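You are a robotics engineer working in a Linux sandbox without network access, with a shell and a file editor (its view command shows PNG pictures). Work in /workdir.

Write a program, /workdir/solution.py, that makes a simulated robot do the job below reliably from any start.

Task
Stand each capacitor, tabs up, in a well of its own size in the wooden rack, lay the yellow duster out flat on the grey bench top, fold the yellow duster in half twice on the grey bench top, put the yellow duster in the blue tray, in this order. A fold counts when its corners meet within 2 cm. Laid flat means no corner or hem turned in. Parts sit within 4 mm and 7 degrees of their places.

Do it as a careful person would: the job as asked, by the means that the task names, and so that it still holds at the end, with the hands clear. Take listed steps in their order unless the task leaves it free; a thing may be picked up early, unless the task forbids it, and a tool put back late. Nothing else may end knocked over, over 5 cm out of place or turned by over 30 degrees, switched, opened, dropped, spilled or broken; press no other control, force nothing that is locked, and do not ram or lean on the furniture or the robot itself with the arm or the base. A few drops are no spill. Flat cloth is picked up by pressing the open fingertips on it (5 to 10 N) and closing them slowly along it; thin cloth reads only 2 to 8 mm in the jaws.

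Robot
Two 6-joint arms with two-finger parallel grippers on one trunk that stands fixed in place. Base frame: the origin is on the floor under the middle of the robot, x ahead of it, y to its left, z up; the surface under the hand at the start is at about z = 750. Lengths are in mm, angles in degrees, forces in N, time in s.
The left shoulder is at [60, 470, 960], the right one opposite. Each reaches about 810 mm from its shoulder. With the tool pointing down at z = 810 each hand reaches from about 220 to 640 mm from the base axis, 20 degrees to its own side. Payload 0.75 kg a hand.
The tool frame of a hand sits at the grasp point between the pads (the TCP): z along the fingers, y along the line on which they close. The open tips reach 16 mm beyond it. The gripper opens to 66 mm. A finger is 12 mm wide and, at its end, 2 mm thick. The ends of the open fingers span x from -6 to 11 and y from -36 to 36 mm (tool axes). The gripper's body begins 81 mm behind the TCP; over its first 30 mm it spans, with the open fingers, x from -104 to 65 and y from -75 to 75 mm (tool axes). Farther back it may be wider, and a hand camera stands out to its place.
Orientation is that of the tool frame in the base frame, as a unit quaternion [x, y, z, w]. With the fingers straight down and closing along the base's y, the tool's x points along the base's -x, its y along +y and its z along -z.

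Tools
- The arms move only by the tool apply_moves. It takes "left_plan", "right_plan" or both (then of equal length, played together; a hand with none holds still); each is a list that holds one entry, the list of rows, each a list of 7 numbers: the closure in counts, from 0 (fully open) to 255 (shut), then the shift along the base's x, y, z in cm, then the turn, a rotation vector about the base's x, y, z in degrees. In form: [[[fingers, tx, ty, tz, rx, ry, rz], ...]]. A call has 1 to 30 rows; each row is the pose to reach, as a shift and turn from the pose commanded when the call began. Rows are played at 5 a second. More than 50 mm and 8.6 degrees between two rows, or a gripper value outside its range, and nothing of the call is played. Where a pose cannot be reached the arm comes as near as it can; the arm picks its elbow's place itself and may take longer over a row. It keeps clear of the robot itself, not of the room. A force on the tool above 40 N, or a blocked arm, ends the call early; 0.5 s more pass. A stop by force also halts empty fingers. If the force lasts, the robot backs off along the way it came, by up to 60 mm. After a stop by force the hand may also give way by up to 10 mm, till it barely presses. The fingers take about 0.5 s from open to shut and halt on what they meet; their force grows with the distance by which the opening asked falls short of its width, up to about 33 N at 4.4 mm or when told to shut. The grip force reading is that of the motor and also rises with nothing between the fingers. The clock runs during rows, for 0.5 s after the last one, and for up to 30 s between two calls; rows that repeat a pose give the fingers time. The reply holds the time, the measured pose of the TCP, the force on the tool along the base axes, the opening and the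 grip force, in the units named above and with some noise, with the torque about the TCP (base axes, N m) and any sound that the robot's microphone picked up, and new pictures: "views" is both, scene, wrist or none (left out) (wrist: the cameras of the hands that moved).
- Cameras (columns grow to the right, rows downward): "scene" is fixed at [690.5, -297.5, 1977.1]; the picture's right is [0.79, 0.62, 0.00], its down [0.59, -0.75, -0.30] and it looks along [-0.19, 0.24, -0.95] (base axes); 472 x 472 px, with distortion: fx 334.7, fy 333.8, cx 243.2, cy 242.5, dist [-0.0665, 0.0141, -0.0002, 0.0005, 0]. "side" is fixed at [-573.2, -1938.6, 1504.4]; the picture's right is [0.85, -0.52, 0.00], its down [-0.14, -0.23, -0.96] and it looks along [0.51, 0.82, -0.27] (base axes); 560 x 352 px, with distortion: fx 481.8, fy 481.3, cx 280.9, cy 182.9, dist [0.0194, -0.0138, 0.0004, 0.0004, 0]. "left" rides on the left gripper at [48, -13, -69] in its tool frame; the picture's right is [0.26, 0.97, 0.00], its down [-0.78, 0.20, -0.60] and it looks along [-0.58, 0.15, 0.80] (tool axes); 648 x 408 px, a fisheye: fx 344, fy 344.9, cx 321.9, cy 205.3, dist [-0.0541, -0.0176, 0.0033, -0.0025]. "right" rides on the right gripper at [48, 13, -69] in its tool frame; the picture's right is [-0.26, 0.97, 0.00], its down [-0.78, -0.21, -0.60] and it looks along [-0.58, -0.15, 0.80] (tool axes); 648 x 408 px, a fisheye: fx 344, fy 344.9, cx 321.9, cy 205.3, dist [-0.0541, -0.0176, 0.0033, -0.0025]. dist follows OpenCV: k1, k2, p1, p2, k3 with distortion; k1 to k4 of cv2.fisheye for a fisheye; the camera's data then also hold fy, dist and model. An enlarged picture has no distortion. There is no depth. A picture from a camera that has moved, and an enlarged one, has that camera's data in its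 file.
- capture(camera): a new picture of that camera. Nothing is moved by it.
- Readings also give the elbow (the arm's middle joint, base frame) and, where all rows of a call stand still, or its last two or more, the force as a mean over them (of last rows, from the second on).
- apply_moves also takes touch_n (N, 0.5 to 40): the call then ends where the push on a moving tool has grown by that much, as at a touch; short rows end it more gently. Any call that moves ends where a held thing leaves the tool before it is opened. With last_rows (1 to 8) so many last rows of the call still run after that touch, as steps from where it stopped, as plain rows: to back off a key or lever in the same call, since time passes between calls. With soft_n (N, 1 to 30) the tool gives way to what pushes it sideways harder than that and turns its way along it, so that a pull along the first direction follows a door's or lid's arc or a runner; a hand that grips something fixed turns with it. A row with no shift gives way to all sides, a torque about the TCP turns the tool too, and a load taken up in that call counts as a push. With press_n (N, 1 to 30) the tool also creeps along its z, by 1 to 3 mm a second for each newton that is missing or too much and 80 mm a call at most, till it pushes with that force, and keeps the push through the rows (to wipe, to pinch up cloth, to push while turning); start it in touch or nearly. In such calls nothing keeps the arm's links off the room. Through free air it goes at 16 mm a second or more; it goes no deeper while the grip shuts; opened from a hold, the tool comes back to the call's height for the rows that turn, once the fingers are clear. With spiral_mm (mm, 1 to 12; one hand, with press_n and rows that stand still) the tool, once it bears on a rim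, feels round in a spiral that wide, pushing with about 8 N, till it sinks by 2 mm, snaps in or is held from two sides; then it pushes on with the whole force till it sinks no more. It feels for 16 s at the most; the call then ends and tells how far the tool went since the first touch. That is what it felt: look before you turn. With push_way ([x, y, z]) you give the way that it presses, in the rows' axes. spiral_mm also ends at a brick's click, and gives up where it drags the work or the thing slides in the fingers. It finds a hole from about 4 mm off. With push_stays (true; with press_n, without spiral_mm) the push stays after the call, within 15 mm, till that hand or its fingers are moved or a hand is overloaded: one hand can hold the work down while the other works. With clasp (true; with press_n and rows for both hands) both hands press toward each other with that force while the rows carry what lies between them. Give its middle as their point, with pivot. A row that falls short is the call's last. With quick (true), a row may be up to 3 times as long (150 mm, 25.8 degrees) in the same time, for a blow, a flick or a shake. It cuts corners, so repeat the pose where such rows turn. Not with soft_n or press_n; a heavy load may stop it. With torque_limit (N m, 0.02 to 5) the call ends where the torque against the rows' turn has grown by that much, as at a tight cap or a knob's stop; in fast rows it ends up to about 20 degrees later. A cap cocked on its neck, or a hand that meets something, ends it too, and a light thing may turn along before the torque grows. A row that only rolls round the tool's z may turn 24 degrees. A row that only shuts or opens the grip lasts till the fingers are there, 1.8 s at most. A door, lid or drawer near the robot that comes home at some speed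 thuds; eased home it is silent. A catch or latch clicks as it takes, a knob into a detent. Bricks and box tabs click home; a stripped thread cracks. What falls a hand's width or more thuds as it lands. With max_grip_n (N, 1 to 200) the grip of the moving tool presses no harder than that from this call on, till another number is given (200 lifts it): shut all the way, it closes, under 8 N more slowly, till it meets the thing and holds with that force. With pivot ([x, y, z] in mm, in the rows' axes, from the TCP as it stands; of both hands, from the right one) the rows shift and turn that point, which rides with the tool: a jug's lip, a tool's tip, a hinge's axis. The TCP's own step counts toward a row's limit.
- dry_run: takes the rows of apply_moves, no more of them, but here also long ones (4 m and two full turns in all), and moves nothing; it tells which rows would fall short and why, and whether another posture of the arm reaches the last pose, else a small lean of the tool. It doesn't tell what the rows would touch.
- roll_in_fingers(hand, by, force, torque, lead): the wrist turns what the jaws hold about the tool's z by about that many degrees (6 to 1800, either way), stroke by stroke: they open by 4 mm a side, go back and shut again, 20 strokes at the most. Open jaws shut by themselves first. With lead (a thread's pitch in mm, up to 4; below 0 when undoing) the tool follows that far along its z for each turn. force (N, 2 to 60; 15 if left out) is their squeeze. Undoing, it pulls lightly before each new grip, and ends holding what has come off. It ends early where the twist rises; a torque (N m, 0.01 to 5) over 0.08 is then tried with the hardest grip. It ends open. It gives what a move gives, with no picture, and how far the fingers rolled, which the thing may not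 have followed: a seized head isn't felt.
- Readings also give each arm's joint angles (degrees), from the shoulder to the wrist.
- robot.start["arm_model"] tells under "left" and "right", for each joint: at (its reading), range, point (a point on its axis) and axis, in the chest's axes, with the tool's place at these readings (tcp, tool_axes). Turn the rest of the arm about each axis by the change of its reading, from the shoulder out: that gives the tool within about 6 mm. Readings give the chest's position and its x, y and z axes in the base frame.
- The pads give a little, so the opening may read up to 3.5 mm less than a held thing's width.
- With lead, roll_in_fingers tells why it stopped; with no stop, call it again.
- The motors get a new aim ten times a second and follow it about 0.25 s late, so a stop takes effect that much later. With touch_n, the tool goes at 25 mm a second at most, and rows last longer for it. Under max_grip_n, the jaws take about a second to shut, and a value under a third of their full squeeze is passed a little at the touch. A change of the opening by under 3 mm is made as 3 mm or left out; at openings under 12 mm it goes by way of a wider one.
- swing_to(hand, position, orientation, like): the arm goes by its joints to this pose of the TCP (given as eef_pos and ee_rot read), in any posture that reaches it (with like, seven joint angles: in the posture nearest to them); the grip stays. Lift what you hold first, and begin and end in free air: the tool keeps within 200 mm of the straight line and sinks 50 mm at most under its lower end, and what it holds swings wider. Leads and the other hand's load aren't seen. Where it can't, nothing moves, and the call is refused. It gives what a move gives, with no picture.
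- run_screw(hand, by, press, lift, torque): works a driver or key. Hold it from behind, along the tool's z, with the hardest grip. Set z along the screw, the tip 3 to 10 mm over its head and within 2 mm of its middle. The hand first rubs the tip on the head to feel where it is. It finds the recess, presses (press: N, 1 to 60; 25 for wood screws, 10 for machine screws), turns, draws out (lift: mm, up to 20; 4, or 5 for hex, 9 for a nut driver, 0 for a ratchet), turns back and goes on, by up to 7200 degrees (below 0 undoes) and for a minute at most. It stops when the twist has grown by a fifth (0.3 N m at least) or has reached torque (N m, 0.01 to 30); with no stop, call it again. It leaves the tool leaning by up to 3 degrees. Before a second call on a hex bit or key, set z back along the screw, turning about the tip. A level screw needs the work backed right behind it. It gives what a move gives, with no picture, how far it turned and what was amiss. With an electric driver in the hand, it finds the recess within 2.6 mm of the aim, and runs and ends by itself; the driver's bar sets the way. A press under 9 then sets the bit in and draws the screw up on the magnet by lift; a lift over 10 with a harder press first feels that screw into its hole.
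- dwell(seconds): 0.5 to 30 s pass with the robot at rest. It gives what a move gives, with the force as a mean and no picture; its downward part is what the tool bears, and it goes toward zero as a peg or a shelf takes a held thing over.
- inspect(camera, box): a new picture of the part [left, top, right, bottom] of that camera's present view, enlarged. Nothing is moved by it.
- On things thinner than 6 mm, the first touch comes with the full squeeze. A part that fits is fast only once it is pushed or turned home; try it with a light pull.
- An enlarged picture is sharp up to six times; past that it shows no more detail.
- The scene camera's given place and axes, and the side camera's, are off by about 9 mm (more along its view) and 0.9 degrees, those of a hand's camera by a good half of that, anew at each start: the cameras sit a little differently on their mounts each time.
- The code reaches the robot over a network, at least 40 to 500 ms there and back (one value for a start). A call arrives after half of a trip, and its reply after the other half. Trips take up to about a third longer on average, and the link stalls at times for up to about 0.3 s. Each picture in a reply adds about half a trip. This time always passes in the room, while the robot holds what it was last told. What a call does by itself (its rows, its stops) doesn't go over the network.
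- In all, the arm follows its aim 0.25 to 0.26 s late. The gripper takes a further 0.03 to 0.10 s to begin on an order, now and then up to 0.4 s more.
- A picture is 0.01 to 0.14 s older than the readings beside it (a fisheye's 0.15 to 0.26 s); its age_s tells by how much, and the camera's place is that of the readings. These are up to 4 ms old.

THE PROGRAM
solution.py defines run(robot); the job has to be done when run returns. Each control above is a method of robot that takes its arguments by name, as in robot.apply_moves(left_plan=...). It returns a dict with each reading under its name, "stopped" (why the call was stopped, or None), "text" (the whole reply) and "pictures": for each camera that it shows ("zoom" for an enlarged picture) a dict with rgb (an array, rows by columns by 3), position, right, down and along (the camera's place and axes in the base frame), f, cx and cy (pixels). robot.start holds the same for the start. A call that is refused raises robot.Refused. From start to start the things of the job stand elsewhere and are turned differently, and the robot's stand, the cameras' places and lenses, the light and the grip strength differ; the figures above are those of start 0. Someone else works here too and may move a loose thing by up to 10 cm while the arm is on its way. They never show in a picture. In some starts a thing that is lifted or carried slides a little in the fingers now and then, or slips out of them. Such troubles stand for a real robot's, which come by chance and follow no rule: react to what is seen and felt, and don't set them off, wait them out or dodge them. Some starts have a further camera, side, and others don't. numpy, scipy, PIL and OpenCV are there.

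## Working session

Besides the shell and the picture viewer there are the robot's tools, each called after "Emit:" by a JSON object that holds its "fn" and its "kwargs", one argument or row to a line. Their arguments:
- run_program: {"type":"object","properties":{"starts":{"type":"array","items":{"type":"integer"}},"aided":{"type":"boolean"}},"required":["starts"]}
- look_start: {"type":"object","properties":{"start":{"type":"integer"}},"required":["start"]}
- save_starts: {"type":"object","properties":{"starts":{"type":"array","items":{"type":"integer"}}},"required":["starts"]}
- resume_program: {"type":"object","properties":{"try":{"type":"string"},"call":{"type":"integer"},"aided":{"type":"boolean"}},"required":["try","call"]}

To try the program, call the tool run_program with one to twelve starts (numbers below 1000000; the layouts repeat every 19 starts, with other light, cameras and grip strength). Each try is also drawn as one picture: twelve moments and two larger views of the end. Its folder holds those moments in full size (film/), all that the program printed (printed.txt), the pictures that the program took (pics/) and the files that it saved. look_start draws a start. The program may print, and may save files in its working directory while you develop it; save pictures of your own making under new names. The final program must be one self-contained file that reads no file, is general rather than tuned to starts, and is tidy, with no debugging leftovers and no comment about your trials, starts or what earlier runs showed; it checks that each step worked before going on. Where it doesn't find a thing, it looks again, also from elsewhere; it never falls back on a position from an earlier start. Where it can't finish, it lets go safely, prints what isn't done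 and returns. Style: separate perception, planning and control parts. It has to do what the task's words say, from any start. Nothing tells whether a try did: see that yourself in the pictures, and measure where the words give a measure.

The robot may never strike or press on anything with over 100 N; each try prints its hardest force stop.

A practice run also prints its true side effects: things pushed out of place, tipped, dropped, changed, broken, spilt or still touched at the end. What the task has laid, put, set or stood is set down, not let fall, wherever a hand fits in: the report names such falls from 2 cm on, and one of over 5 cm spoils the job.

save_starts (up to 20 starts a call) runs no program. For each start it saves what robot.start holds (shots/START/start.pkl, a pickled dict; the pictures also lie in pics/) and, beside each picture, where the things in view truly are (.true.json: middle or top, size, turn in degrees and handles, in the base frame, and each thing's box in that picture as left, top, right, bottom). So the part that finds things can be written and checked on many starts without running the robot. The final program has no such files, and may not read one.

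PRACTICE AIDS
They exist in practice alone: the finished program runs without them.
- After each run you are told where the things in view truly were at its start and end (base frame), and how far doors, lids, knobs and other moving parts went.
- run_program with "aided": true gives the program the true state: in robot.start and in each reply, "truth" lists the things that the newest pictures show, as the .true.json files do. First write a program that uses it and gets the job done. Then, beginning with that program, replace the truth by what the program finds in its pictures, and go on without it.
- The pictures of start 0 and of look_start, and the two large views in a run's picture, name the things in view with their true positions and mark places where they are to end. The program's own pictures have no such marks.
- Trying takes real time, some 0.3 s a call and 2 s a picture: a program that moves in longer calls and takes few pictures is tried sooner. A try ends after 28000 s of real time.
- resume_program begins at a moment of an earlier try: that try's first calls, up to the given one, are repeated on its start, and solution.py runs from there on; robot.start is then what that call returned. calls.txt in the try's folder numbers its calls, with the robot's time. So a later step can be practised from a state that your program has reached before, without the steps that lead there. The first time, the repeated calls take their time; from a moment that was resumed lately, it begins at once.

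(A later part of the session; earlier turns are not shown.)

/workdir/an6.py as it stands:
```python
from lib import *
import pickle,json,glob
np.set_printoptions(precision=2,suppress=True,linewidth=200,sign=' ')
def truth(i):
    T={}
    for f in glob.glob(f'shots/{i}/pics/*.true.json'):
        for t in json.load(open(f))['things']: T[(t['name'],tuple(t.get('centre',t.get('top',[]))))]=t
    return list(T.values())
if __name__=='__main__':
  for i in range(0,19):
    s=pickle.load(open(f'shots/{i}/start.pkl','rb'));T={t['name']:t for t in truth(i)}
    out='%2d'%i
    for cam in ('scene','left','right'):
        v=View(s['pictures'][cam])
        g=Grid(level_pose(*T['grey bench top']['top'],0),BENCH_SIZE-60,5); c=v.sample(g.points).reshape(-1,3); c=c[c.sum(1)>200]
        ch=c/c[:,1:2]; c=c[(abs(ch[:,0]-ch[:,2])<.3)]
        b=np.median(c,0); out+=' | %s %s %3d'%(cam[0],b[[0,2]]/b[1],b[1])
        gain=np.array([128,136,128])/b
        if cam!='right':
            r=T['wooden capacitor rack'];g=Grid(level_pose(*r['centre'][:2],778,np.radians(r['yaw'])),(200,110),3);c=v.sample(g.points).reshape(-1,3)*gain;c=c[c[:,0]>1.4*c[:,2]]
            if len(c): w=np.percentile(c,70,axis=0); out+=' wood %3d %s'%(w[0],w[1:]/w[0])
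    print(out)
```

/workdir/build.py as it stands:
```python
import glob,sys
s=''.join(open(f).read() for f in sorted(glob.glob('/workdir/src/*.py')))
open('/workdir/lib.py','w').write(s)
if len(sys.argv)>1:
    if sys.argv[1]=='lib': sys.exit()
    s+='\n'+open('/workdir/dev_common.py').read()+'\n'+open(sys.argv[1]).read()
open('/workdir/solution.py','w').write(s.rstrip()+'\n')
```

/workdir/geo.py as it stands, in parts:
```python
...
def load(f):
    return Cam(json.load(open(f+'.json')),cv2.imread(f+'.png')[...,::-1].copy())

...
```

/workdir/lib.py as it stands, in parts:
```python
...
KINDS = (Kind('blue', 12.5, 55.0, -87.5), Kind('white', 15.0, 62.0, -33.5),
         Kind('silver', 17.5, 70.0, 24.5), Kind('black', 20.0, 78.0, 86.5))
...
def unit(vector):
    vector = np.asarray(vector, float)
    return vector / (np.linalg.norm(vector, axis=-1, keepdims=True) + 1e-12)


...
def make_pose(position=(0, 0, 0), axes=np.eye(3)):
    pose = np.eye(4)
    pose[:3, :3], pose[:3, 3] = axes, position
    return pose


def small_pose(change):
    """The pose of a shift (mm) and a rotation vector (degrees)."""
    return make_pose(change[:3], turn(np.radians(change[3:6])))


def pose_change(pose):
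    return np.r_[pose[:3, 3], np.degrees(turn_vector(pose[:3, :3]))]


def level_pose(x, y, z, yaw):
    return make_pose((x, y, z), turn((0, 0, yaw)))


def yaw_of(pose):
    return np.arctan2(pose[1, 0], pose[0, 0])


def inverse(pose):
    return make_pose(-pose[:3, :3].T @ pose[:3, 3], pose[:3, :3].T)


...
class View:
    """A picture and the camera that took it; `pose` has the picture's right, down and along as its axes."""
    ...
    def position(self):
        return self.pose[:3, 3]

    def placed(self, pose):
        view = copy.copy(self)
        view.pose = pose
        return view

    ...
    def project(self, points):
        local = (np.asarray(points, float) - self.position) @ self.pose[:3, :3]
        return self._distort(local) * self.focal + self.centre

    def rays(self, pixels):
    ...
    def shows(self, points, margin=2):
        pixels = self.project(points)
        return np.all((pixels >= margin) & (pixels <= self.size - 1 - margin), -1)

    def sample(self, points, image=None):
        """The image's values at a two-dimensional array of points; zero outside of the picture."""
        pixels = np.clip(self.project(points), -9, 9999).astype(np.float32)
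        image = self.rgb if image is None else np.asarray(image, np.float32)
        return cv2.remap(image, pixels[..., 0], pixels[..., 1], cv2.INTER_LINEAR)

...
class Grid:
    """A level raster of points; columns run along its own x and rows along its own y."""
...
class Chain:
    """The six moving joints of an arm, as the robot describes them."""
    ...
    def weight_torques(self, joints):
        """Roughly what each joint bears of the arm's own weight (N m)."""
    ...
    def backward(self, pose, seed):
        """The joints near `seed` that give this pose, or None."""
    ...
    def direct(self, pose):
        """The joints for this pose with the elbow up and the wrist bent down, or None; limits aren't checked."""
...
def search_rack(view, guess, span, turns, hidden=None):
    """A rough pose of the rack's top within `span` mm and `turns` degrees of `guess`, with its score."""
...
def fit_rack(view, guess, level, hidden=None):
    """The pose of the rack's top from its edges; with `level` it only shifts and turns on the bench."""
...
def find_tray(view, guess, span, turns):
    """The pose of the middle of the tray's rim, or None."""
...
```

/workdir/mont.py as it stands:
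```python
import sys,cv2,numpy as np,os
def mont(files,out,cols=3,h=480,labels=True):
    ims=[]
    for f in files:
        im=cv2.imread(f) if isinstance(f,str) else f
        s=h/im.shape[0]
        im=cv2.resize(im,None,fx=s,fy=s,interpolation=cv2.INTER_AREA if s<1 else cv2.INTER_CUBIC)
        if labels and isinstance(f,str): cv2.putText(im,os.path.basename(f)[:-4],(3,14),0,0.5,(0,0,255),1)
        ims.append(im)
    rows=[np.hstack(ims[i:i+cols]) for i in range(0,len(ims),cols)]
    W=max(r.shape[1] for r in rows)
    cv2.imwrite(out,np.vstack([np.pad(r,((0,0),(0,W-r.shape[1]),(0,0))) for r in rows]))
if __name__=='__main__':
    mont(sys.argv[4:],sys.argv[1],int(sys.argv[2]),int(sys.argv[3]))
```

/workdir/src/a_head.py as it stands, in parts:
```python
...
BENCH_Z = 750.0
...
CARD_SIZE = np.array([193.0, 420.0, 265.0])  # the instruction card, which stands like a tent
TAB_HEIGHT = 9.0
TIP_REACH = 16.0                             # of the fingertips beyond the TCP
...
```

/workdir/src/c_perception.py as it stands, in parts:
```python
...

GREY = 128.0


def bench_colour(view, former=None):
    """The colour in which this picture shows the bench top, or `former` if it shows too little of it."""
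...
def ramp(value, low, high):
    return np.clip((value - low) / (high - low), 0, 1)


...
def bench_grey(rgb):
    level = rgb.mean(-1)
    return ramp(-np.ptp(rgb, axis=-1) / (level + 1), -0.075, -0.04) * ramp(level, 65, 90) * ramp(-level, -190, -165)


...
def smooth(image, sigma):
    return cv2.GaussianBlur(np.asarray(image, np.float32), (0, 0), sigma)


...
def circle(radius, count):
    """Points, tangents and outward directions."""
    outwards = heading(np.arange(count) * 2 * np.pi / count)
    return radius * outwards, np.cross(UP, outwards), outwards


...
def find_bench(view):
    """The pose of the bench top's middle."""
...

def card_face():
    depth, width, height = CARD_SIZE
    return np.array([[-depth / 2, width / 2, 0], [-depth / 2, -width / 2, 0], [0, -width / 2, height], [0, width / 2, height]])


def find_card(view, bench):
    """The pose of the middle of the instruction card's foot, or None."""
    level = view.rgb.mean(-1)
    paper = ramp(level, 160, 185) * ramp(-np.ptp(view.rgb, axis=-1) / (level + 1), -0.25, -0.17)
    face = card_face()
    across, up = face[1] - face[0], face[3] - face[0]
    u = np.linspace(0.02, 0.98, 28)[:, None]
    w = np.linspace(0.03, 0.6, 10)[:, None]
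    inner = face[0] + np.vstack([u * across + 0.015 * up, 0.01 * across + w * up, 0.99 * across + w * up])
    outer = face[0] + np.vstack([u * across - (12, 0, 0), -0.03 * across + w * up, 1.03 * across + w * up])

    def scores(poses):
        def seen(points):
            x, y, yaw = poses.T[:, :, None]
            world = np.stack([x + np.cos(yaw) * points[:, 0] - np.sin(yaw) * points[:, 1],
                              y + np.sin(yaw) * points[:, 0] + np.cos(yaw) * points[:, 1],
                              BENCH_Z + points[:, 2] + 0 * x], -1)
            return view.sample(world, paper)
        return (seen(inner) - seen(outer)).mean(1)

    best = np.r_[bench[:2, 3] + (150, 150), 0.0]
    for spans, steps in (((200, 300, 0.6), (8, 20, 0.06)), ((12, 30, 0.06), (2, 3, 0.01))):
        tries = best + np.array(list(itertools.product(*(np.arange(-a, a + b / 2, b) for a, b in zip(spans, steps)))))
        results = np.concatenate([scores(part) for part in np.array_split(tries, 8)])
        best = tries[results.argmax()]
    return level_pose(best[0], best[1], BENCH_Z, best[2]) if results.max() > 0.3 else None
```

View /workdir/v/a.png

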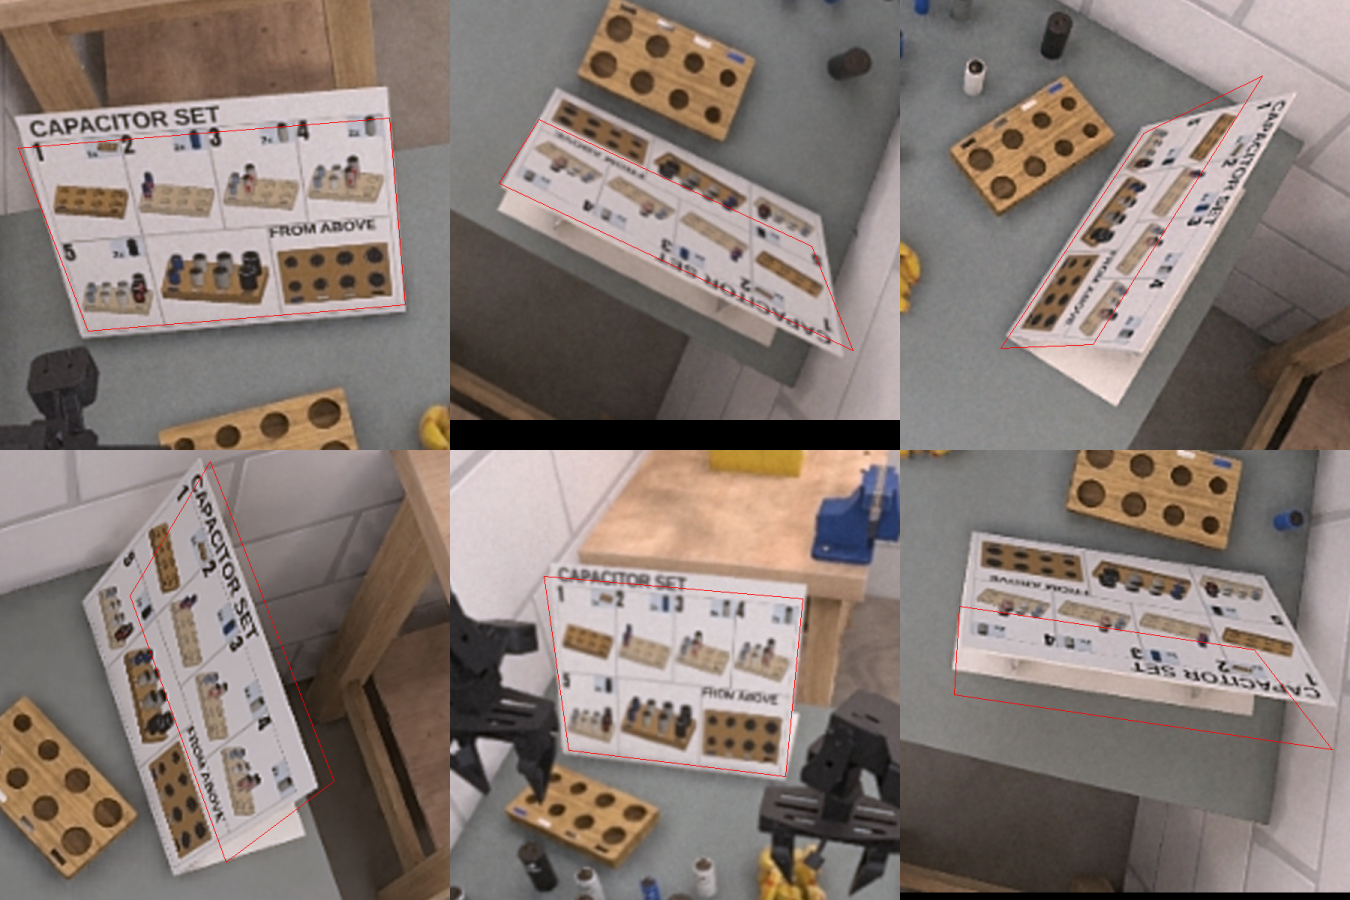

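```bash
cd /workdir && python3 - <<'EOF'
s=open('src/c_perception.py').read()
a=s.index('def card_face')
s=s[:a]+'''def find_card(view, bench):
    """The pose of the middle of the instruction card's front foot, or None."""
    level = view.rgb.mean(-1)
    paper = ramp(level, 145, 180) * ramp(-np.ptp(view.rgb, axis=-1) / (level + 1), -0.25, -0.17)
    grey = bench_grey(smooth(view.rgb, 0.7))
    across, up = np.array([0, CARD_SIZE[1] / 2, 0]), np.array([CARD_RIDGE, 0, CARD_SIZE[2]])
    u, w = np.linspace(-0.97, 0.97, 28)[:, None], np.linspace(0.03, 0.5, 8)[:, None]
    inner = np.vstack([u * across + 0.015 * up, 0.975 * across + w * up, -0.975 * across + w * up])
    outer = np.vstack([u * across - (10, 0, 0), 1.05 * across + w * up, -1.05 * across + w * up])

    def seen(poses, points, image):
        x, y, yaw = poses.T[:, :, None]
        return view.sample(np.stack([x + np.cos(yaw) * points[:, 0] - np.sin(yaw) * points[:, 1],
                                     y + np.sin(yaw) * points[:, 0] + np.cos(yaw) * points[:, 1],
                                     BENCH_Z + points[:, 2] + 0 * x], -1), image)

    best = np.r_[bench[:2, 3] + (100, 150), 0.0]
    for spans, steps in (((200, 300, 0.6), (5, 20, 0.04)), ((10, 40, 0.04), (2, 3, 0.01))):
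        tries = best + np.array(list(itertools.product(*(np.arange(-a, a + b / 2, b) for a, b in zip(spans, steps)))))
        scores = np.concatenate([(seen(part, inner, paper) * seen(part, outer, grey)).mean(1)
                                 for part in np.array_split(tries, 8)])
        best = tries[scores.argmax()]
    return level_pose(best[0], best[1], BENCH_Z, best[2]) if scores.max() > 0.25 else None


def find_fingertips(views):
    """The pixels of the open fingers' two foremost corners; `views` are in the tool frame, before changing backgrounds."""
    view = views[0]
    brightest = np.max([smooth(each.rgb.max(-1), 0.6) for each in views], 0)
    fine = cv2.resize(brightest, None, fx=4, fy=4, interpolation=cv2.INTER_LINEAR)
    dark = cv2.morphologyEx((fine < FINGER_LEVEL).astype(np.uint8), cv2.MORPH_OPEN, np.ones((3, 3)))
    _, parts = cv2.connectedComponents(dark)
    tips = []
    for side in (-1, 1):
        corner = FINGER_CORNER * (1, side, 1)
        root = np.round(4 * view.project(corner + (0, 12 * side, -22))).astype(int)
        near = parts[max(root[1] - 100, 0):root[1] + 100, max(root[0] - 100, 0):root[0] + 100]
        if not near.any():
            return None
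        pixels = (np.argwhere(parts == np.bincount(near[near > 0]).argmax())[:, ::-1] - 1.5) / 4
        pixels = pixels[np.linalg.norm(pixels - view.project(corner), axis=1) < 70]
        if len(pixels) == 0:
            return None
        forward = unit(view.project(corner + (1, -0.8 * side, 1)) - view.project(corner))
        tips.append(pixels[np.argsort(pixels @ forward)[-8:]].mean(0))
    return np.array(tips)

'''
s=s.replace("GREY = 128.0\n","GREY = 128.0                                  # pictures are balanced to show the bench at this level\nFINGER_LEVEL = 92.0\nFINGER_CORNER = np.array([6.0, 34.0, 16.0])   # of an open finger, in the tool frame\n")
open('src/c_perception.py','w').write(s)
s=open('src/a_head.py').read()
s=s.replace("TAB_HEIGHT","CARD_RIDGE = 135.0                           # behind its front foot\nTAB_HEIGHT")
open('src/a_head.py','w').write(s)
EOF
python3 build.py lib; cat > an7.py <<'EOF'
from an6 import *
from mont import mont
import time
ims=[];X=[]
for i in range(19):
    s=pickle.load(open(f'shots/{i}/start.pkl','rb'));T={t['name']:t for t in truth(i)}
    v=View(s['pictures']['scene']); v.rgb=v.rgb*(GREY/bench_colour(v)).astype(np.float32)
    b=find_bench(v);c=find_card(v,b);print(i,np.round(c[:2,3]+(96,0)),round(np.degrees(yaw_of(c))),end='; ')
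    for h in('left','right'):
        v=View(s['pictures'][h]); v.rgb=v.rgb*(GREY/bench_colour(v)).astype(np.float32)
        ch=Chain(s['arm_model'][h],np.array(s['chest position']));v=v.placed(inverse(ch.tool)@v.pose)
        t=find_fingertips([v]);r=v.rays(t);p=v.position
        # both at the same x,z, 68 apart
        k=(16-p[2])/r[:,2];P=p+r*k[:,None];X.append([h=='left',*P[:,0],*P[:,1]])
        if i<6:
            im=cv2.resize(np.clip(v.rgb,0,255).astype(np.uint8),None,fx=3,fy=3,interpolation=cv2.INTER_CUBIC)[...,::-1].copy()
            for q in t:
                q=(q*3+1).astype(int);cv2.circle(im,q,2,(0,0,255),-1);ims.append(im[q[1]-60:q[1]+60,q[0]-60:q[0]+60])
print();X=np.array(X);print(v.position)
for k in (1,0): Y=X[X[:,0]==k][:,1:];print(np.median(Y,0),Y.std(0),np.median(Y[:,3]-Y[:,2]));print(Y[:8])
mont(ims,'v/a.png',12,120)
EOF
python3 an7.py
```

```text
0 [ 779.  339.] 6; 1 [ 839.  331.] -6; 2 [ 768.  382.] 2; 3 [ 777.  317.] -10; 4 [ 851.  356.] 2; 5 [ 815.  371.] -1; 6 [ 830.  331.] -1; 7 [ 789.  259.] -1; 8 [ 774.  331.] 0; 9 [ 852.  395.] -1; 10 [ 801.  351.] 1; 11 [ 780.  320.] 1; 12 [ 788.  286.] 8; 13 [ 848.  395.] -1; 14 [ 825.  363.] 1; 15 [ 743.  374.] 3; 16 [ 759.  383.] 1; 17 [ 764.  394.] 0; 18 [ 790.  381.] -1; 
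[ 48.65  13.06 -68.07]
[  7.08  10.28 -27.41  33.06] [ 5.19  6.99  8.91  7.97] 54.96629973067829
[[  6.02  20.36 -36.18  17.39]
 [ 11.52  13.2  -27.72  22.65]
 [  9.7    9.95 -25.27  35.59]
 [ -2.55   5.96 -15.77  30.19]
 [  6.92   6.41 -29.26  37.13]
 [  2.04  26.57 -17.95  39.9 ]
 [  8.06   7.83 -34.31  31.14]
 [ 10.76  10.28 -34.27  42.49]]
[ 27.41  13.22 -31.69  18.56] [ 7.7   6.35  4.5   6.42] 50.55549252709499
[[ 27.57  13.77 -29.69  15.97]
 [ 27.72   8.01 -34.03  33.88]
 [ 27.41   2.96 -28.02  28.8 ]
 [ 27.92  14.86 -34.2   16.39]
 [ 27.74  -5.11 -30.16  18.56]
 [ 11.82  14.88 -31.47  33.21]
 [  8.72   8.62 -31.69  32.31]
 [ 27.42  13.24 -27.21  17.02]]
```

View /workdir/v/a.png

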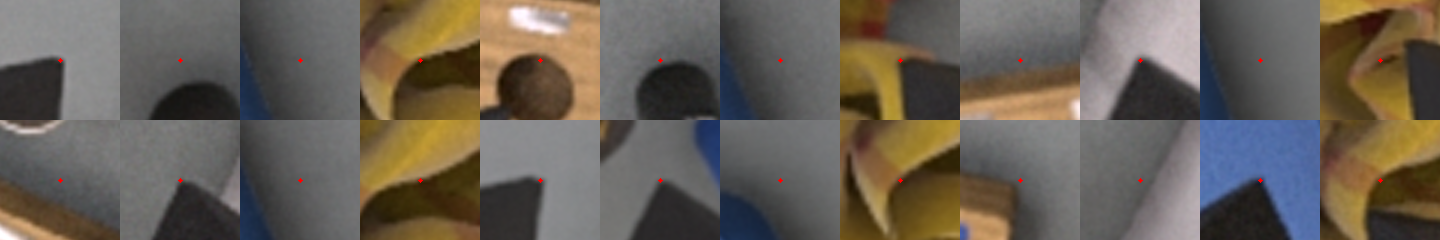

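```bash
cd /workdir && sed -i 's/^FINGER_LEVEL = 92.0/FINGER_LEVEL = 80.0/' src/c_perception.py && cat > src/f_calibration.py <<'EOF'

# ======================================================================================================
# Calibration: where the hands and the cameras truly are
# ======================================================================================================

class ArmModel:
    """An arm's true geometry: its readings corrected for joint offsets, sag, base tilt and the camera's seat."""
    OFFSETS, SAG, BASE, SEAT = slice(0, 6), slice(6, 12), slice(12, 18), slice(18, 24)
    SPREADS = np.array([1.5, 1.5, 1.5, 3, 3, 3] + [1e-4, 0.03, 0.05, 0.1, 0.1, 1e-4]
                       + [1, 1, 1, 0.5, 0.5, 1e-4] + [5, 5, 6, 0.5, 0.5, 0.5])

    def __init__(self, side, start):
        self.chain = Chain(start['arm_model'][side], np.array(start['chest position']))
        self.mount = inverse(self.chain.tool) @ View(start['pictures'][side]).pose
        self.errors = np.zeros(len(self.SPREADS))

    def _base(self):
        foot = make_pose(self.chain.points[0])
        return foot @ small_pose(self.errors[self.BASE]) @ inverse(foot)

    def _slack(self, torques):
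        return np.radians(self.errors[self.OFFSETS] + self.errors[self.SAG] * torques)

    def tool(self, joints, torques=None):
        torques = self.chain.weight_torques(joints) if torques is None else torques
        return self._base() @ self.chain.pose(joints + self._slack(torques))

    @property
    def seat(self):
        """The camera's pose in the tool frame."""
        return make_pose(self.errors[self.SEAT][:3]) @ self.mount @ small_pose(np.r_[0, 0, 0, self.errors[self.SEAT][3:]])

    def joints_for(self, pose, seed=None):
        """The joint readings at which the tool truly has this pose, or None."""
        pose = inverse(self._base()) @ pose
        joints = self.chain.direct(pose) if seed is None else self.chain.backward(pose, seed + self._slack(0.0))
        return None if joints is None else joints - self._slack(self.chain.weight_torques(joints))

    def joints_behind(self, view, seed):
        """The joint readings that go with a picture of this hand's camera."""
        joints = self.chain.backward(view.pose @ inverse(self.mount), seed)
        return seed if joints is None else joints


@dataclass
class RackShot:
    """The rack as seen from one camera; `model` and `joints` are None for the scene camera."""
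    model: object
    joints: object
    in_camera: np.ndarray
    weight: np.ndarray

    @staticmethod
    def of(model, joints, view, sighting):
        floor = np.diag(np.array([0.2, 0.2, 0.2, 0.05, 0.05, 0.05]) ** 2)
        spread = 0.3 * np.linalg.inv(sighting.information) + floor
        return RackShot(model, joints, inverse(view.pose) @ sighting.pose, np.linalg.cholesky(np.linalg.inv(spread)).T)


def calibrate(models, shots, fingers, scene_pose, rack):
    """Sets the arms' errors so that all shots agree; gives the scene camera's pose, the rack's, and each shot's misfit.

    `fingers` holds, for each model, a view of its camera and the pixels of the fingertips in it.
    """
    count = len(ArmModel.SPREADS)
    spreads = np.r_[np.tile(ArmModel.SPREADS, len(models)), [7, 7, 10, 0.8, 0.8, 0.8], [50, 50, 0.1]]
    torques = [None if shot.model is None else shot.model.chain.weight_torques(shot.joints) for shot in shots]

    def unpack(scaled):
        values = scaled * spreads
        for i, model in enumerate(models):
            model.errors = values[i * count:(i + 1) * count]
        return scene_pose @ small_pose(values[-9:-3]), rack @ level_pose(values[-3], values[-2], 0, values[-1])

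    def misfits(scaled):
        scene, place = unpack(scaled)
        parts = []
        for shot, torque in zip(shots, torques):
            camera = scene if shot.model is None else shot.model.tool(shot.joints, torque) @ shot.model.seat
            parts.append(shot.weight @ pose_change(inverse(camera @ shot.in_camera) @ place))
        for model, (view, pixels) in zip(models, fingers):
            corners = FINGER_CORNER * np.array([[1, -1, 1], [1, 1, 1]])
            parts.append((view.placed(model.seat).project(corners) - pixels).ravel() / 1.0)
        return np.concatenate(parts + [scaled])

    fit = least_squares(misfits, np.zeros(len(spreads)), max_nfev=6)
    fit = least_squares(misfits, fit.x, loss='soft_l1', f_scale=2.5, max_nfev=12)
    return (*unpack(fit.x), np.sqrt(np.mean(fit.fun[:6 * len(shots)].reshape(-1, 6) ** 2, 1)))

EOF
python3 build.py lib; cat > an8.py <<'EOF'
from an6 import *
import lib,time
from mont import mont
def prep(run,start,n=1):
    st,log=pickle.load(open(f'runs/{run}/log.pkl','rb'))
    T={t['name']:t for t in truth(start)}
    M={h:ArmModel(h,st) for h in('left','right')}
    sv=View(log[0]['pictures']['scene']); sv.rgb*=GREY/bench_colour(sv)
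    sc,rack=search_rack(sv,level_pose(520,200,778,-np.pi/2),320,88)
    shots=[RackShot.of(None,None,sv,fit_rack(sv,rack,False))];V={h:[] for h in M}
    for r in log[1::n]:
        h=r['hand'];v=View(r['pictures'][h]);v.rgb*=GREY/bench_colour(v,bench_colour(View(st['pictures'][h])))
        q=M[h].joints_behind(v,np.radians(np.array(r[h+'_joint angles'])[Chain.JOINTS]));V[h].append((v,q))
        sc,p=search_rack(v,rack,60,8);f=fit_rack(v,p,False)
        if f and f.support>80: shots.append(RackShot.of(M[h],q,v,f))
        else: print('miss',h,sc)
    F=[]
    for h in M:
        vs=[v.placed(M[h].mount) for v,q in V[h]];F.append((vs[0],find_fingertips(vs)))
    return M,shots,F,sv,rack,V,T
if __name__=='__main__':
  for run,start in (('003_start0',0),('003_start12',12)):
    M,shots,F,sv,rack,V,T=prep(run,start)
    for x,y in ((6,34),(4,34),(8,34),(6,33)):
        lib.FINGER_CORNER[:2]=x,y;t=time.time()
        sp,rp,mis=calibrate(list(M.values()),shots,F,sv.pose,rack)
        print(x,y,'rack',rp[:2,3]-T['wooden capacitor rack']['centre'][:2],np.degrees(yaw_of(rp)).round(2),'mis',np.sqrt((mis**2).mean()).round(3),mis.max().round(2),'t',round(time.time()-t,1),[(f[0].placed(m.seat).project(FINGER_CORNER*np.array([[1,-1,1],[1,1,1]]))-f[1]).ravel() for f,m in zip(F,M.values())])
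        if (x,y)==(6,34):
            for h in M: print('  ',M[h].errors)
            tr=find_tray(sv.placed(sp),level_pose(500,0,780,0),400,88);print('   tray',tr[:2,3],'bench',find_bench(sv.placed(sp))[:2,3])
EOF
python3 an8.py
```

```text
6 34 rack [-4.67  0.46] -85.73 mis 17.206 97.51 t 8.6 [array([ 1.95,  1.91,  2.05,  2.56]), array([-6.72, -0.4 ,  0.54, -2.76])]
   [ 1.88 -0.77  2.31 -3.04  0.43  1.04  0.    0.06 -0.28  0.72 -0.81  0.    0.03  4.19 -4.   -0.11 -0.83  0.    3.75  3.74 -9.14  0.61  0.22  0.43]
   [ 1.43 -1.16 -0.15 -0.5  -3.63 -0.57 -0.   -0.09  0.54 -0.25 -0.29 -0.   -0.03 -4.21 -2.13 -0.8  -0.26  0.    2.72  2.62 -5.88 -0.83  0.14  0.1 ]
   tray [ 444.92 -249.52] bench [ 585.  105.]
4 34 rack [-0.64  0.13] -85.91 mis 17.974 103.03 t 9.0 [array([ 2.69,  5.22, -1.7 ,  5.04]), array([-6.08,  0.2 ,  0.87, -1.97])]
8 34 rack [-0.02  0.82] -85.4 mis 18.347 104.3 t 8.2 [array([ 0.55, -1.46,  3.92, -0.17]), array([-5.4 ,  0.5 ,  1.65, -0.91])]
6 33 rack [-2.28  0.14] -85.84 mis 17.588 100.41 t 9.1 [array([ 4.86,  2.53, -0.64,  1.75]), array([-3.6 , -0.71,  0.29, -2.02])]
6 34 rack [ 3.04  0.97] -83.01 mis 1.416 6.97 t 5.6 [array([-3.32,  2.63, -3.99,  3.13]), array([ 0.66,  0.44, -0.13,  0.5 ])]
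   [-0.57  0.11  0.2   1.92 -0.96  0.09  0.    0.01 -0.02 -0.11 -0.08  0.   -0.07  0.92 -2.18 -0.13 -0.39  0.   -2.24  0.83  2.92 -0.    0.24  0.14]
   [-0.27  0.23  0.49 -0.02  1.02 -0.2  -0.    0.02 -0.2   0.19  0.08 -0.    0.05 -0.81 -0.66  0.03  0.02 -0.   -4.66 -1.64  3.67 -0.96 -0.02 -0.09]
   tray [ 453.86 -248.16] bench [ 594.  108.]
4 34 rack [ 3.17  1.75] -82.99 mis 1.506 7.5 t 5.3 [array([-3.57,  8.52, -7.01,  7.75]), array([ 1.25,  0.56, -0.39,  0.82])]
8 34 rack [ 2.53  0.42] -83.0 mis 1.321 6.33 t 5.5 [array([-4.24, -1.13, -0.43,  0.01]), array([ 0.14,  0.3 ,  0.14,  0.18])]
6 33 rack [ 3.15  1.7 ] -82.96 mis 1.45 7.17 t 6.5 [array([-0.57,  3.79, -6.77,  2.77]), array([ 2.3 ,  0.1 , -1.37,  0.78])]
```

```bash
cd /workdir && cat > an9.py <<'EOF'
from an8 import *
ims=[]
for run,start in (('003_start0',0),('003_start12',12)):
    M,shots,F,sv,rack,V,T=prep(run,start)
    sp,rp,mis=calibrate(list(M.values()),shots,F,sv.pose,rack);print(mis.round(1))
    for k in np.where(mis>2.5)[0][:6]:
        s=shots[k]
        if s.model: print(k,pose_change(inverse(s.model.tool(s.joints)@s.model.seat@s.in_camera)@rp))
    for h,f in zip(M,F):
        b=np.max([v.rgb.max(-1) for v,q in V[h]],0);im=cv2.cvtColor(cv2.resize(np.clip(b,0,255).astype(np.uint8),None,fx=4,fy=4,interpolation=cv2.INTER_CUBIC),cv2.COLOR_GRAY2BGR)
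        for q in f[1]:
            q=(q*4+1.5).astype(int);cv2.circle(im,q,2,(0,0,255),-1);ims.append(im[q[1]-60:q[1]+120,q[0]-90:q[0]+90])
mont(ims,'v/a.png',8,180)
EOF
python3 an9.py
```

```text
[  0.5   4.1   2.2   0.8   1.6   1.4   1.8   2.8   3.6   1.5   1.8   3.2   2.2   1.7   1.8   2.    1.4   5.   97.5   3.2   3.6   4.    2.5   3.    0.7   1.1   0.8   4.8   2.4   3.6   3.1   3.7   1.4
   2.    4.9   5.1  34.1]
1 [ 1.92 -0.86 -0.22 -0.28 -0.01  0.04]
7 [ 1.17  0.21 -0.46  0.13 -0.2   0.02]
8 [-1.7   0.03  0.43  0.04  0.4   0.  ]
11 [-0.26 -0.76  0.27 -0.32  0.51  0.04]
17 [ 2.51 -0.34  0.67 -0.18 -0.07  0.03]
18 [-60.98  17.72 -13.51   1.77  -0.93  -1.08]
[ 0.5  0.7  0.7  0.5  0.6  0.4  0.5  0.9  1.2  0.8  0.4  0.8  0.7  0.5  1.1  0.5  0.7  0.4  0.4  0.6  1.2  0.5  0.7  0.8  0.3  0.8  0.4  0.6  0.6  1.2  1.   1.1  1.   0.8  0.8  2.4  7. ]
36 [-1.14  0.88 -3.88 -0.49 -0.06 -0.15]
```

View /workdir/v/a.png

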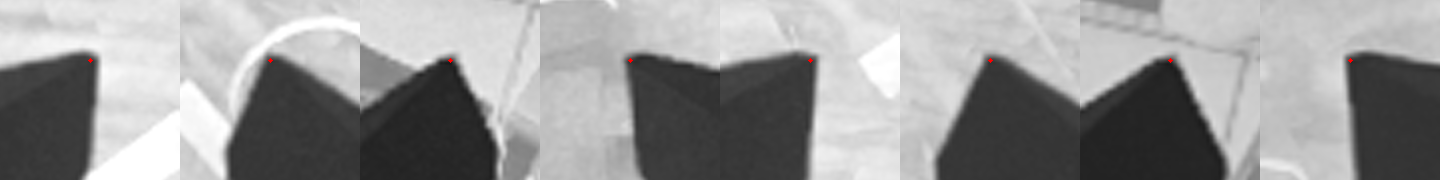

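```bash
cd /workdir && python3 - <<'EOF'
s=open('src/f_calibration.py').read()
a=s.index('    fit = least_squares(misfits, np.zeros')
s=s[:a]+'''    scaled, trusted = np.zeros(len(spreads)), np.ones(len(shots), bool)
    while True:
        scaled = least_squares(misfits, scaled, max_nfev=5).x
        sizes = np.sqrt(np.mean(misfits(scaled)[:6 * len(shots)].reshape(-1, 6) ** 2, 1))
        if sizes.max() < 2.5:
            return (*unpack(scaled), trusted)
        trusted[sizes.argmax()] = False

'''
s=s.replace("for shot, torque in zip(shots, torques):","for shot, torque, counts in zip(shots, torques, trusted):").replace("parts.append(shot.weight @","parts.append(counts * shot.weight @")
s=s.replace("the rack's, and each shot's misfit.","the rack's, and the shots that fit.")
open('src/f_calibration.py','w').write(s)
s=open('src/c_perception.py').read()
s=s.replace("FINGER_LEVEL = 80.0","FINGER_LEVEL = 90.0")
open('src/c_perception.py','w').write(s)
EOF
python3 build.py lib; cat > an9.py <<'EOF'
from an8 import *
for run,start in (('003_start0',0),('003_start12',12)):
    M,shots,F,sv,rack,V,T=prep(run,start)
    lib.FINGER_CORNER[:2]=8,34
    sp,rp,ok=calibrate(list(M.values()),shots,F,sv.pose,rack);print(np.where(~ok)[0]);shots=[s for s,o in zip(shots,ok) if o]
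    for x,y in ((6,34),(7,34),(8,34),(7,33)):
        lib.FINGER_CORNER[:2]=x,y;t=time.time()
        sp,rp,ok=calibrate(list(M.values()),shots,F,sv.pose,rack)
        E=np.array([pose_change(inverse(s.model.tool(s.joints)@s.model.seat@s.in_camera)@rp) for s in shots[1:]])
        print(x,y,'rack',rp[:2,3]-T['wooden capacitor rack']['centre'][:2],np.degrees(yaw_of(rp)).round(2),'rms',np.sqrt((E**2).mean(0)),'t',round(time.time()-t,1),[(f[0].placed(m.seat).project(FINGER_CORNER*np.array([[1,-1,1],[1,1,1]]))-f[1]).ravel() for f,m in zip(F,M.values())])
        if (x,y)==(7,34):
            for h in M: print('  ',M[h].errors)
            tr=find_tray(sv.placed(sp),level_pose(500,0,780,0),400,88);print('   tray',tr[:2,3],'bench',find_bench(sv.placed(sp))[:2,3])
            for f,m in zip(F,M.values()):
                v=f[0].placed(m.seat);r=v.rays(f[1]);print('   tips',v.position+r*((16-v.position[2])/r[:,2])[:,None])
            pickle.dump((M,V,sp,rp),open(f'cal_{start}.pkl','wb'))
EOF
python3 an9.py
```

```text
[ 18  36]
6 34 rack [ 2.39  5.65] -84.84 rms [ 0.55  0.3   0.3   0.08  0.07  0.05] t 2.4 [array([ 1.06,  1.78,  1.19,  2.52]), array([-1.36,  0.52,  1.17, -0.1 ])]
7 34 rack [ 2.13  5.51] -84.83 rms [ 0.49  0.27  0.28  0.08  0.07  0.05] t 2.3 [array([ 0.72,  0.05,  2.51,  1.14]), array([-1.67,  0.4 ,  1.3 , -0.33])]
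   [ 0.5  -0.79 -0.09 -3.1   0.78  0.63 -0.   -0.   -0.02 -0.04  0.    0.    0.12 -1.07 -1.21  0.35  0.8   0.    4.9   4.25 -8.48  0.11  0.02  0.32]
   [ 0.67  0.28 -0.26 -0.77 -1.8  -1.69  0.    0.   -0.03 -0.04 -0.08 -0.   -0.2   1.01 -0.23  0.11  0.02  0.    4.93  2.17 -8.17 -0.52  0.03  0.05]
   tray [ 458.43 -245.57] bench [ 594.  111.]
   tips [[  6.97 -34.24  16.  ]
 [  7.16  33.01  16.  ]]
   tips [[  6.97 -33.37  16.  ]
 [  6.97  33.58  16.  ]]
8 34 rack [ 1.86  5.38] -84.81 rms [ 0.43  0.25  0.27  0.08  0.07  0.05] t 2.3 [array([ 0.37, -1.69,  3.83, -0.26]), array([-1.98,  0.27,  1.43, -0.55])]
7 33 rack [ 2.26  5.91] -84.82 rms [ 0.48  0.27  0.29  0.08  0.07  0.05] t 2.4 [array([ 3.16,  1.1 ,  0.12,  0.96]), array([-0.09, -0.06, -0.24,  0.04])]
[ 36]
6 34 rack [ 2.9   0.04] -83.14 rms [ 0.81  0.36  0.39  0.11  0.07  0.04] t 2.4 [array([-3.04,  2.52, -3.75,  2.76]), array([-0.23,  0.44,  0.39,  0.12])]
7 34 rack [ 2.6  -0.14] -83.13 rms [ 0.76  0.35  0.38  0.11  0.07  0.04] t 2.4 [array([-3.45,  0.56, -2.11,  1.41]), array([-0.54,  0.35,  0.54, -0.08])]
   [-0.44  0.07  0.2   1.92 -0.97  0.18 -0.    0.01 -0.01 -0.08 -0.05  0.   -0.1   0.91 -1.71 -0.13 -0.36  0.   -2.12  0.81  3.31 -0.02  0.19  0.21]
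   [-0.23  0.61  0.08  0.04  0.69 -0.12 -0.   -0.01 -0.03 -0.03 -0.01 -0.    0.08 -0.79 -0.45  0.08 -0.39 -0.   -4.06 -1.97  4.19 -0.93  0.1   0.02]
   tray [ 452.1  -249.32] bench [ 594.  105.]
   tips [[  7.34 -33.04  16.  ]
 [  7.62  34.43  16.  ]]
   tips [[  7.06 -33.79  16.  ]
 [  7.    33.85  16.  ]]
8 34 rack [ 2.29 -0.32] -83.12 rms [ 0.71  0.36  0.37  0.11  0.06  0.04] t 2.4 [array([-3.86, -1.42, -0.46,  0.04]), array([-0.84,  0.27,  0.69, -0.27])]
7 33 rack [ 2.74  0.2 ] -83.13 rms [ 0.79  0.34  0.39  0.11  0.07  0.04] t 2.4 [array([-0.82,  1.81, -4.47,  1.33]), array([ 0.82, -0.02, -0.8 ,  0.25])]
```

```bash
cd /workdir && python3 - <<'EOF'
s=open('src/f_calibration.py').read()
s=s.replace("OFFSETS, SAG, BASE, SEAT = slice(0, 6), slice(6, 12), slice(12, 18), slice(18, 24)","OFFSETS, SAG, BASE, SEAT, FLANGE = slice(0, 6), slice(6, 12), slice(12, 18), slice(18, 24), slice(24, 27)")
s=s.replace("[5, 5, 6, 0.5, 0.5, 0.5])","[5, 5, 6, 0.5, 0.5, 0.5] + [1.5, 1.5, 1.5])")
s=s.replace("return self._base() @ self.chain.pose(joints + self._slack(torques))","return self._base() @ self.chain.pose(joints + self._slack(torques)) @ make_pose(self.errors[self.FLANGE])")
s=s.replace("pose = inverse(self._base()) @ pose\n","pose = inverse(self._base()) @ pose @ make_pose(-self.errors[self.FLANGE])\n")
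open('src/f_calibration.py','w').write(s)
EOF
python3 build.py lib; sed -i 's/for x,y in ((6,34),(7,34),(8,34),(7,33))/for x,y in ((7,34),)/' an9.py; cat >> an9.py <<'EOF'
    print(E[::3])
EOF
python3 an9.py
```

```text
[ 18  36]
7 34 rack [ 1.96  5.13] -84.9 rms [ 0.45  0.26  0.29  0.08  0.07  0.05] t 2.5 [array([-0.23, -0.38,  0.39,  0.45]), array([-0.7 ,  0.15,  0.49, -0.1 ])]
   [ 0.58 -0.77 -0.1  -3.09  0.77  0.59  0.   -0.   -0.02 -0.    0.04 -0.    0.11 -0.69 -0.77  0.35  0.79 -0.    5.15  4.67 -9.13  0.11  0.06  0.3  -0.25 -0.64  1.02]
   [ 0.61  0.05 -0.19 -0.75 -1.88 -1.66 -0.    0.01 -0.01 -0.03 -0.04 -0.   -0.19  0.63  0.03  0.06  0.01  0.    5.38  2.19 -9.04 -0.52  0.07  0.04 -0.77  0.95  1.81]
   tray [ 457.53 -245.89] bench [ 594.  111.]
   tips [[  6.89 -33.91  16.  ]
 [  7.12  33.81  16.  ]]
   tips [[  6.98 -33.74  16.  ]
 [  7.    33.84  16.  ]]
[[-0.05 -0.32  0.03 -0.05 -0.02  0.03]
 [ 0.24 -0.01  0.16  0.09  0.11 -0.03]
 [-0.11  0.16 -0.21  0.11  0.02  0.02]
 [ 0.17  0.07  0.31 -0.08 -0.06 -0.  ]
 [-0.1  -0.04 -0.2   0.08  0.02  0.01]
 [ 0.2   0.06 -0.17  0.05 -0.09  0.02]
 [ 0.09  0.14 -0.05 -0.02  0.11  0.01]
 [ 0.08  0.06 -0.12 -0.    0.02  0.01]
 [ 0.03 -0.03 -0.12  0.09  0.02  0.  ]
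 [-0.03  0.04 -0.06  0.07 -0.01 -0.04]
 [-0.45  0.42 -0.21 -0.    0.07  0.04]
 [ 1.25 -0.37  0.36 -0.08 -0.07 -0.07]]
[ 36]
7 34 rack [ 2.26 -0.  ] -83.14 rms [ 0.73  0.33  0.37  0.11  0.06  0.04] t 2.6 [array([-0.2 , -0.19,  0.03,  0.31]), array([-0.11,  0.15,  0.06, -0.04])]
   [-0.43 -0.05  0.25  1.91 -1.01  0.31  0.    0.01 -0.01  0.    0.02  0.   -0.09  0.81 -0.67 -0.1  -0.29 -0.   -2.27  0.18  2.81 -0.04  0.08  0.29  0.37  1.02  1.36]
   [-0.23  0.53  0.12  0.05  0.64 -0.1  -0.   -0.01 -0.02 -0.03  0.01 -0.    0.08 -0.7  -0.09  0.09 -0.42  0.   -3.93 -1.97  3.83 -0.92  0.12  0.02  0.02  0.28  1.12]
   tray [ 451.62 -249.16] bench [ 594.  105.]
   tips [[  6.95 -33.94  16.  ]
 [  7.09  33.94  16.  ]]
   tips [[  7.03 -33.95  16.  ]
 [  6.99  33.98  16.  ]]
[[-0.23 -0.13 -0.03 -0.09  0.08  0.08]
 [ 0.21 -0.04  0.03  0.18  0.02 -0.03]
 [-0.12  0.18 -0.46  0.14  0.02 -0.02]
 [-0.03 -0.02 -0.02 -0.07 -0.09 -0.02]
 [-0.05 -0.05  0.02  0.12 -0.06 -0.02]
 [ 0.02 -0.35  0.15 -0.13 -0.04  0.06]
 [ 0.02 -0.33  0.24 -0.1  -0.1  -0.01]
 [ 0.12  0.    0.32  0.02 -0.01 -0.01]
 [-0.26 -0.11  0.02  0.25  0.14  0.02]
 [ 0.04  0.19 -0.07 -0.07 -0.01  0.03]
 [ 0.73 -0.52  0.28 -0.04 -0.05  0.06]
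 [ 2.02 -1.    0.65  0.01 -0.02 -0.13]]
```

```bash
cd /workdir && sed -i 's/^FINGER_CORNER = np.array(\[6.0, 34.0, 16.0\])/FINGER_CORNER = np.array([7.0, 33.3, 16.0])/' src/c_perception.py && sed -i 's/+ \[1.5, 1.5, 1.5\])/+ [1, 1, 0.7])/' src/f_calibration.py && python3 build.py lib && sed -i 's/((7,34),)/((7,33.3),)/; s/==(7,34)/==(7,33.3)/' an9.py && python3 an9.py | grep -A2 rack | cut -c1-220; cat > an10.py <<'EOF'
from an8 import *
M,V,sp,rp=pickle.load(open('cal_0.pkl','rb'))
vs=[v.placed(M['left'].tool(q)@M['left'].seat) for v,q in V['left']]
caps=[t for t in truth(0) if 'capacitor' in t['name'] and 'rack' not in t['name']]
ims=[];K={k.name:k for k in KINDS}
for c in sorted(caps,key=lambda c:c['size'][0])[::2]:
    k=K[c['name'].split()[0]];res=[]
    for dz in np.arange(-4,4.1,1):
        g=Grid(make_pose((c['centre'][0]+2,c['centre'][1]+5,750+k.height+dz)),(56,56),.25)
        S=np.array([v.sample(g.points) for v in vs if v.shows(g.points[::50,::50]).all()]);m=np.median(S,0)
        res.append((np.abs(cv2.Laplacian(smooth(m.mean(-1),2),-1)).mean().round(3),dz,m))
    print(k.name,[r[0] for r in res]);m=max(res,key=lambda r:r[0])[2];ims.append(np.clip(m,0,255).astype(np.uint8)[...,::-1].copy());print(m[112,90],m[90,112])
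mont(ims,'v/a.png',4,450)
EOF
python3 an10.py | sed 's/np.float32//g'
```

```text
7 33.3 rack [ 2.06  5.46] -84.86 rms [ 0.46  0.27  0.3   0.08  0.07  0.05] t 2.6 [array([ 0.39, -0.21, -0.13,  0.32]), array([-0.44,  0.08,  0.2 , -0.02])]
   [ 0.54 -0.77 -0.1  -3.09  0.76  0.6   0.   -0.   -0.02  0.01  0.05  0.    0.12 -0.69 -0.59  0.35  0.79 -0.    4.48  4.8  -7.73  0.11  0.05  0.31  0.41 -0.74 -0.22]
   [ 0.65  0.08 -0.21 -0.76 -1.91 -1.65  0.    0.01 -0.   -0.03 -0.03  0.   -0.2   0.63  0.13  0.05 -0.    0.    4.59  1.89 -7.38 -0.52  0.09  0.04 -0.13  0.65  0.2 ]
--
7 33.3 rack [ 2.31  0.17] -83.13 rms [ 0.75  0.34  0.38  0.11  0.06  0.04] t 2.7 [array([ 0.07, -0.05, -0.41,  0.26]), array([ 0.21,  0.08, -0.25,  0.05])]
   [-0.45 -0.05  0.25  1.91 -1.01  0.31  0.    0.01 -0.01  0.01  0.03  0.   -0.09  0.89 -0.56 -0.1  -0.29  0.   -2.92  0.42  4.24 -0.04  0.08  0.3   1.    0.79  0.02]
   [-0.22  0.49  0.12  0.05  0.6  -0.09 -0.   -0.01 -0.02 -0.02  0.03  0.    0.08 -0.78  0.05  0.07 -0.42 -0.   -4.56 -2.23  5.25 -0.92  0.14  0.02  0.43  0.28 -0.07]
blue [(0.203), (0.203), (0.209), (0.219), (0.223), (0.224), (0.221), (0.221), (0.217)]
[ 68.59  58.78  51.48] [ 60.71  53.93  49.66]
white [(0.429), (0.461), (0.51), (0.545), (0.54), (0.474), (0.398), (0.352), (0.338)]
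[ 65.33  57.54  49.81] [ 69.37  55.73  45.29]
silver [(0.288), (0.284), (0.281), (0.281), (0.285), (0.28), (0.282), (0.278), (0.266)]
[ 62.14  50.39  39.13] [ 66.25  56.62  51.01]
black [(0.232), (0.232), (0.229), (0.228), (0.222), (0.234), (0.234), (0.232), (0.233)]
[ 69.61  58.88  50.3 ] [ 65.19  48.02  24.5 ]
```

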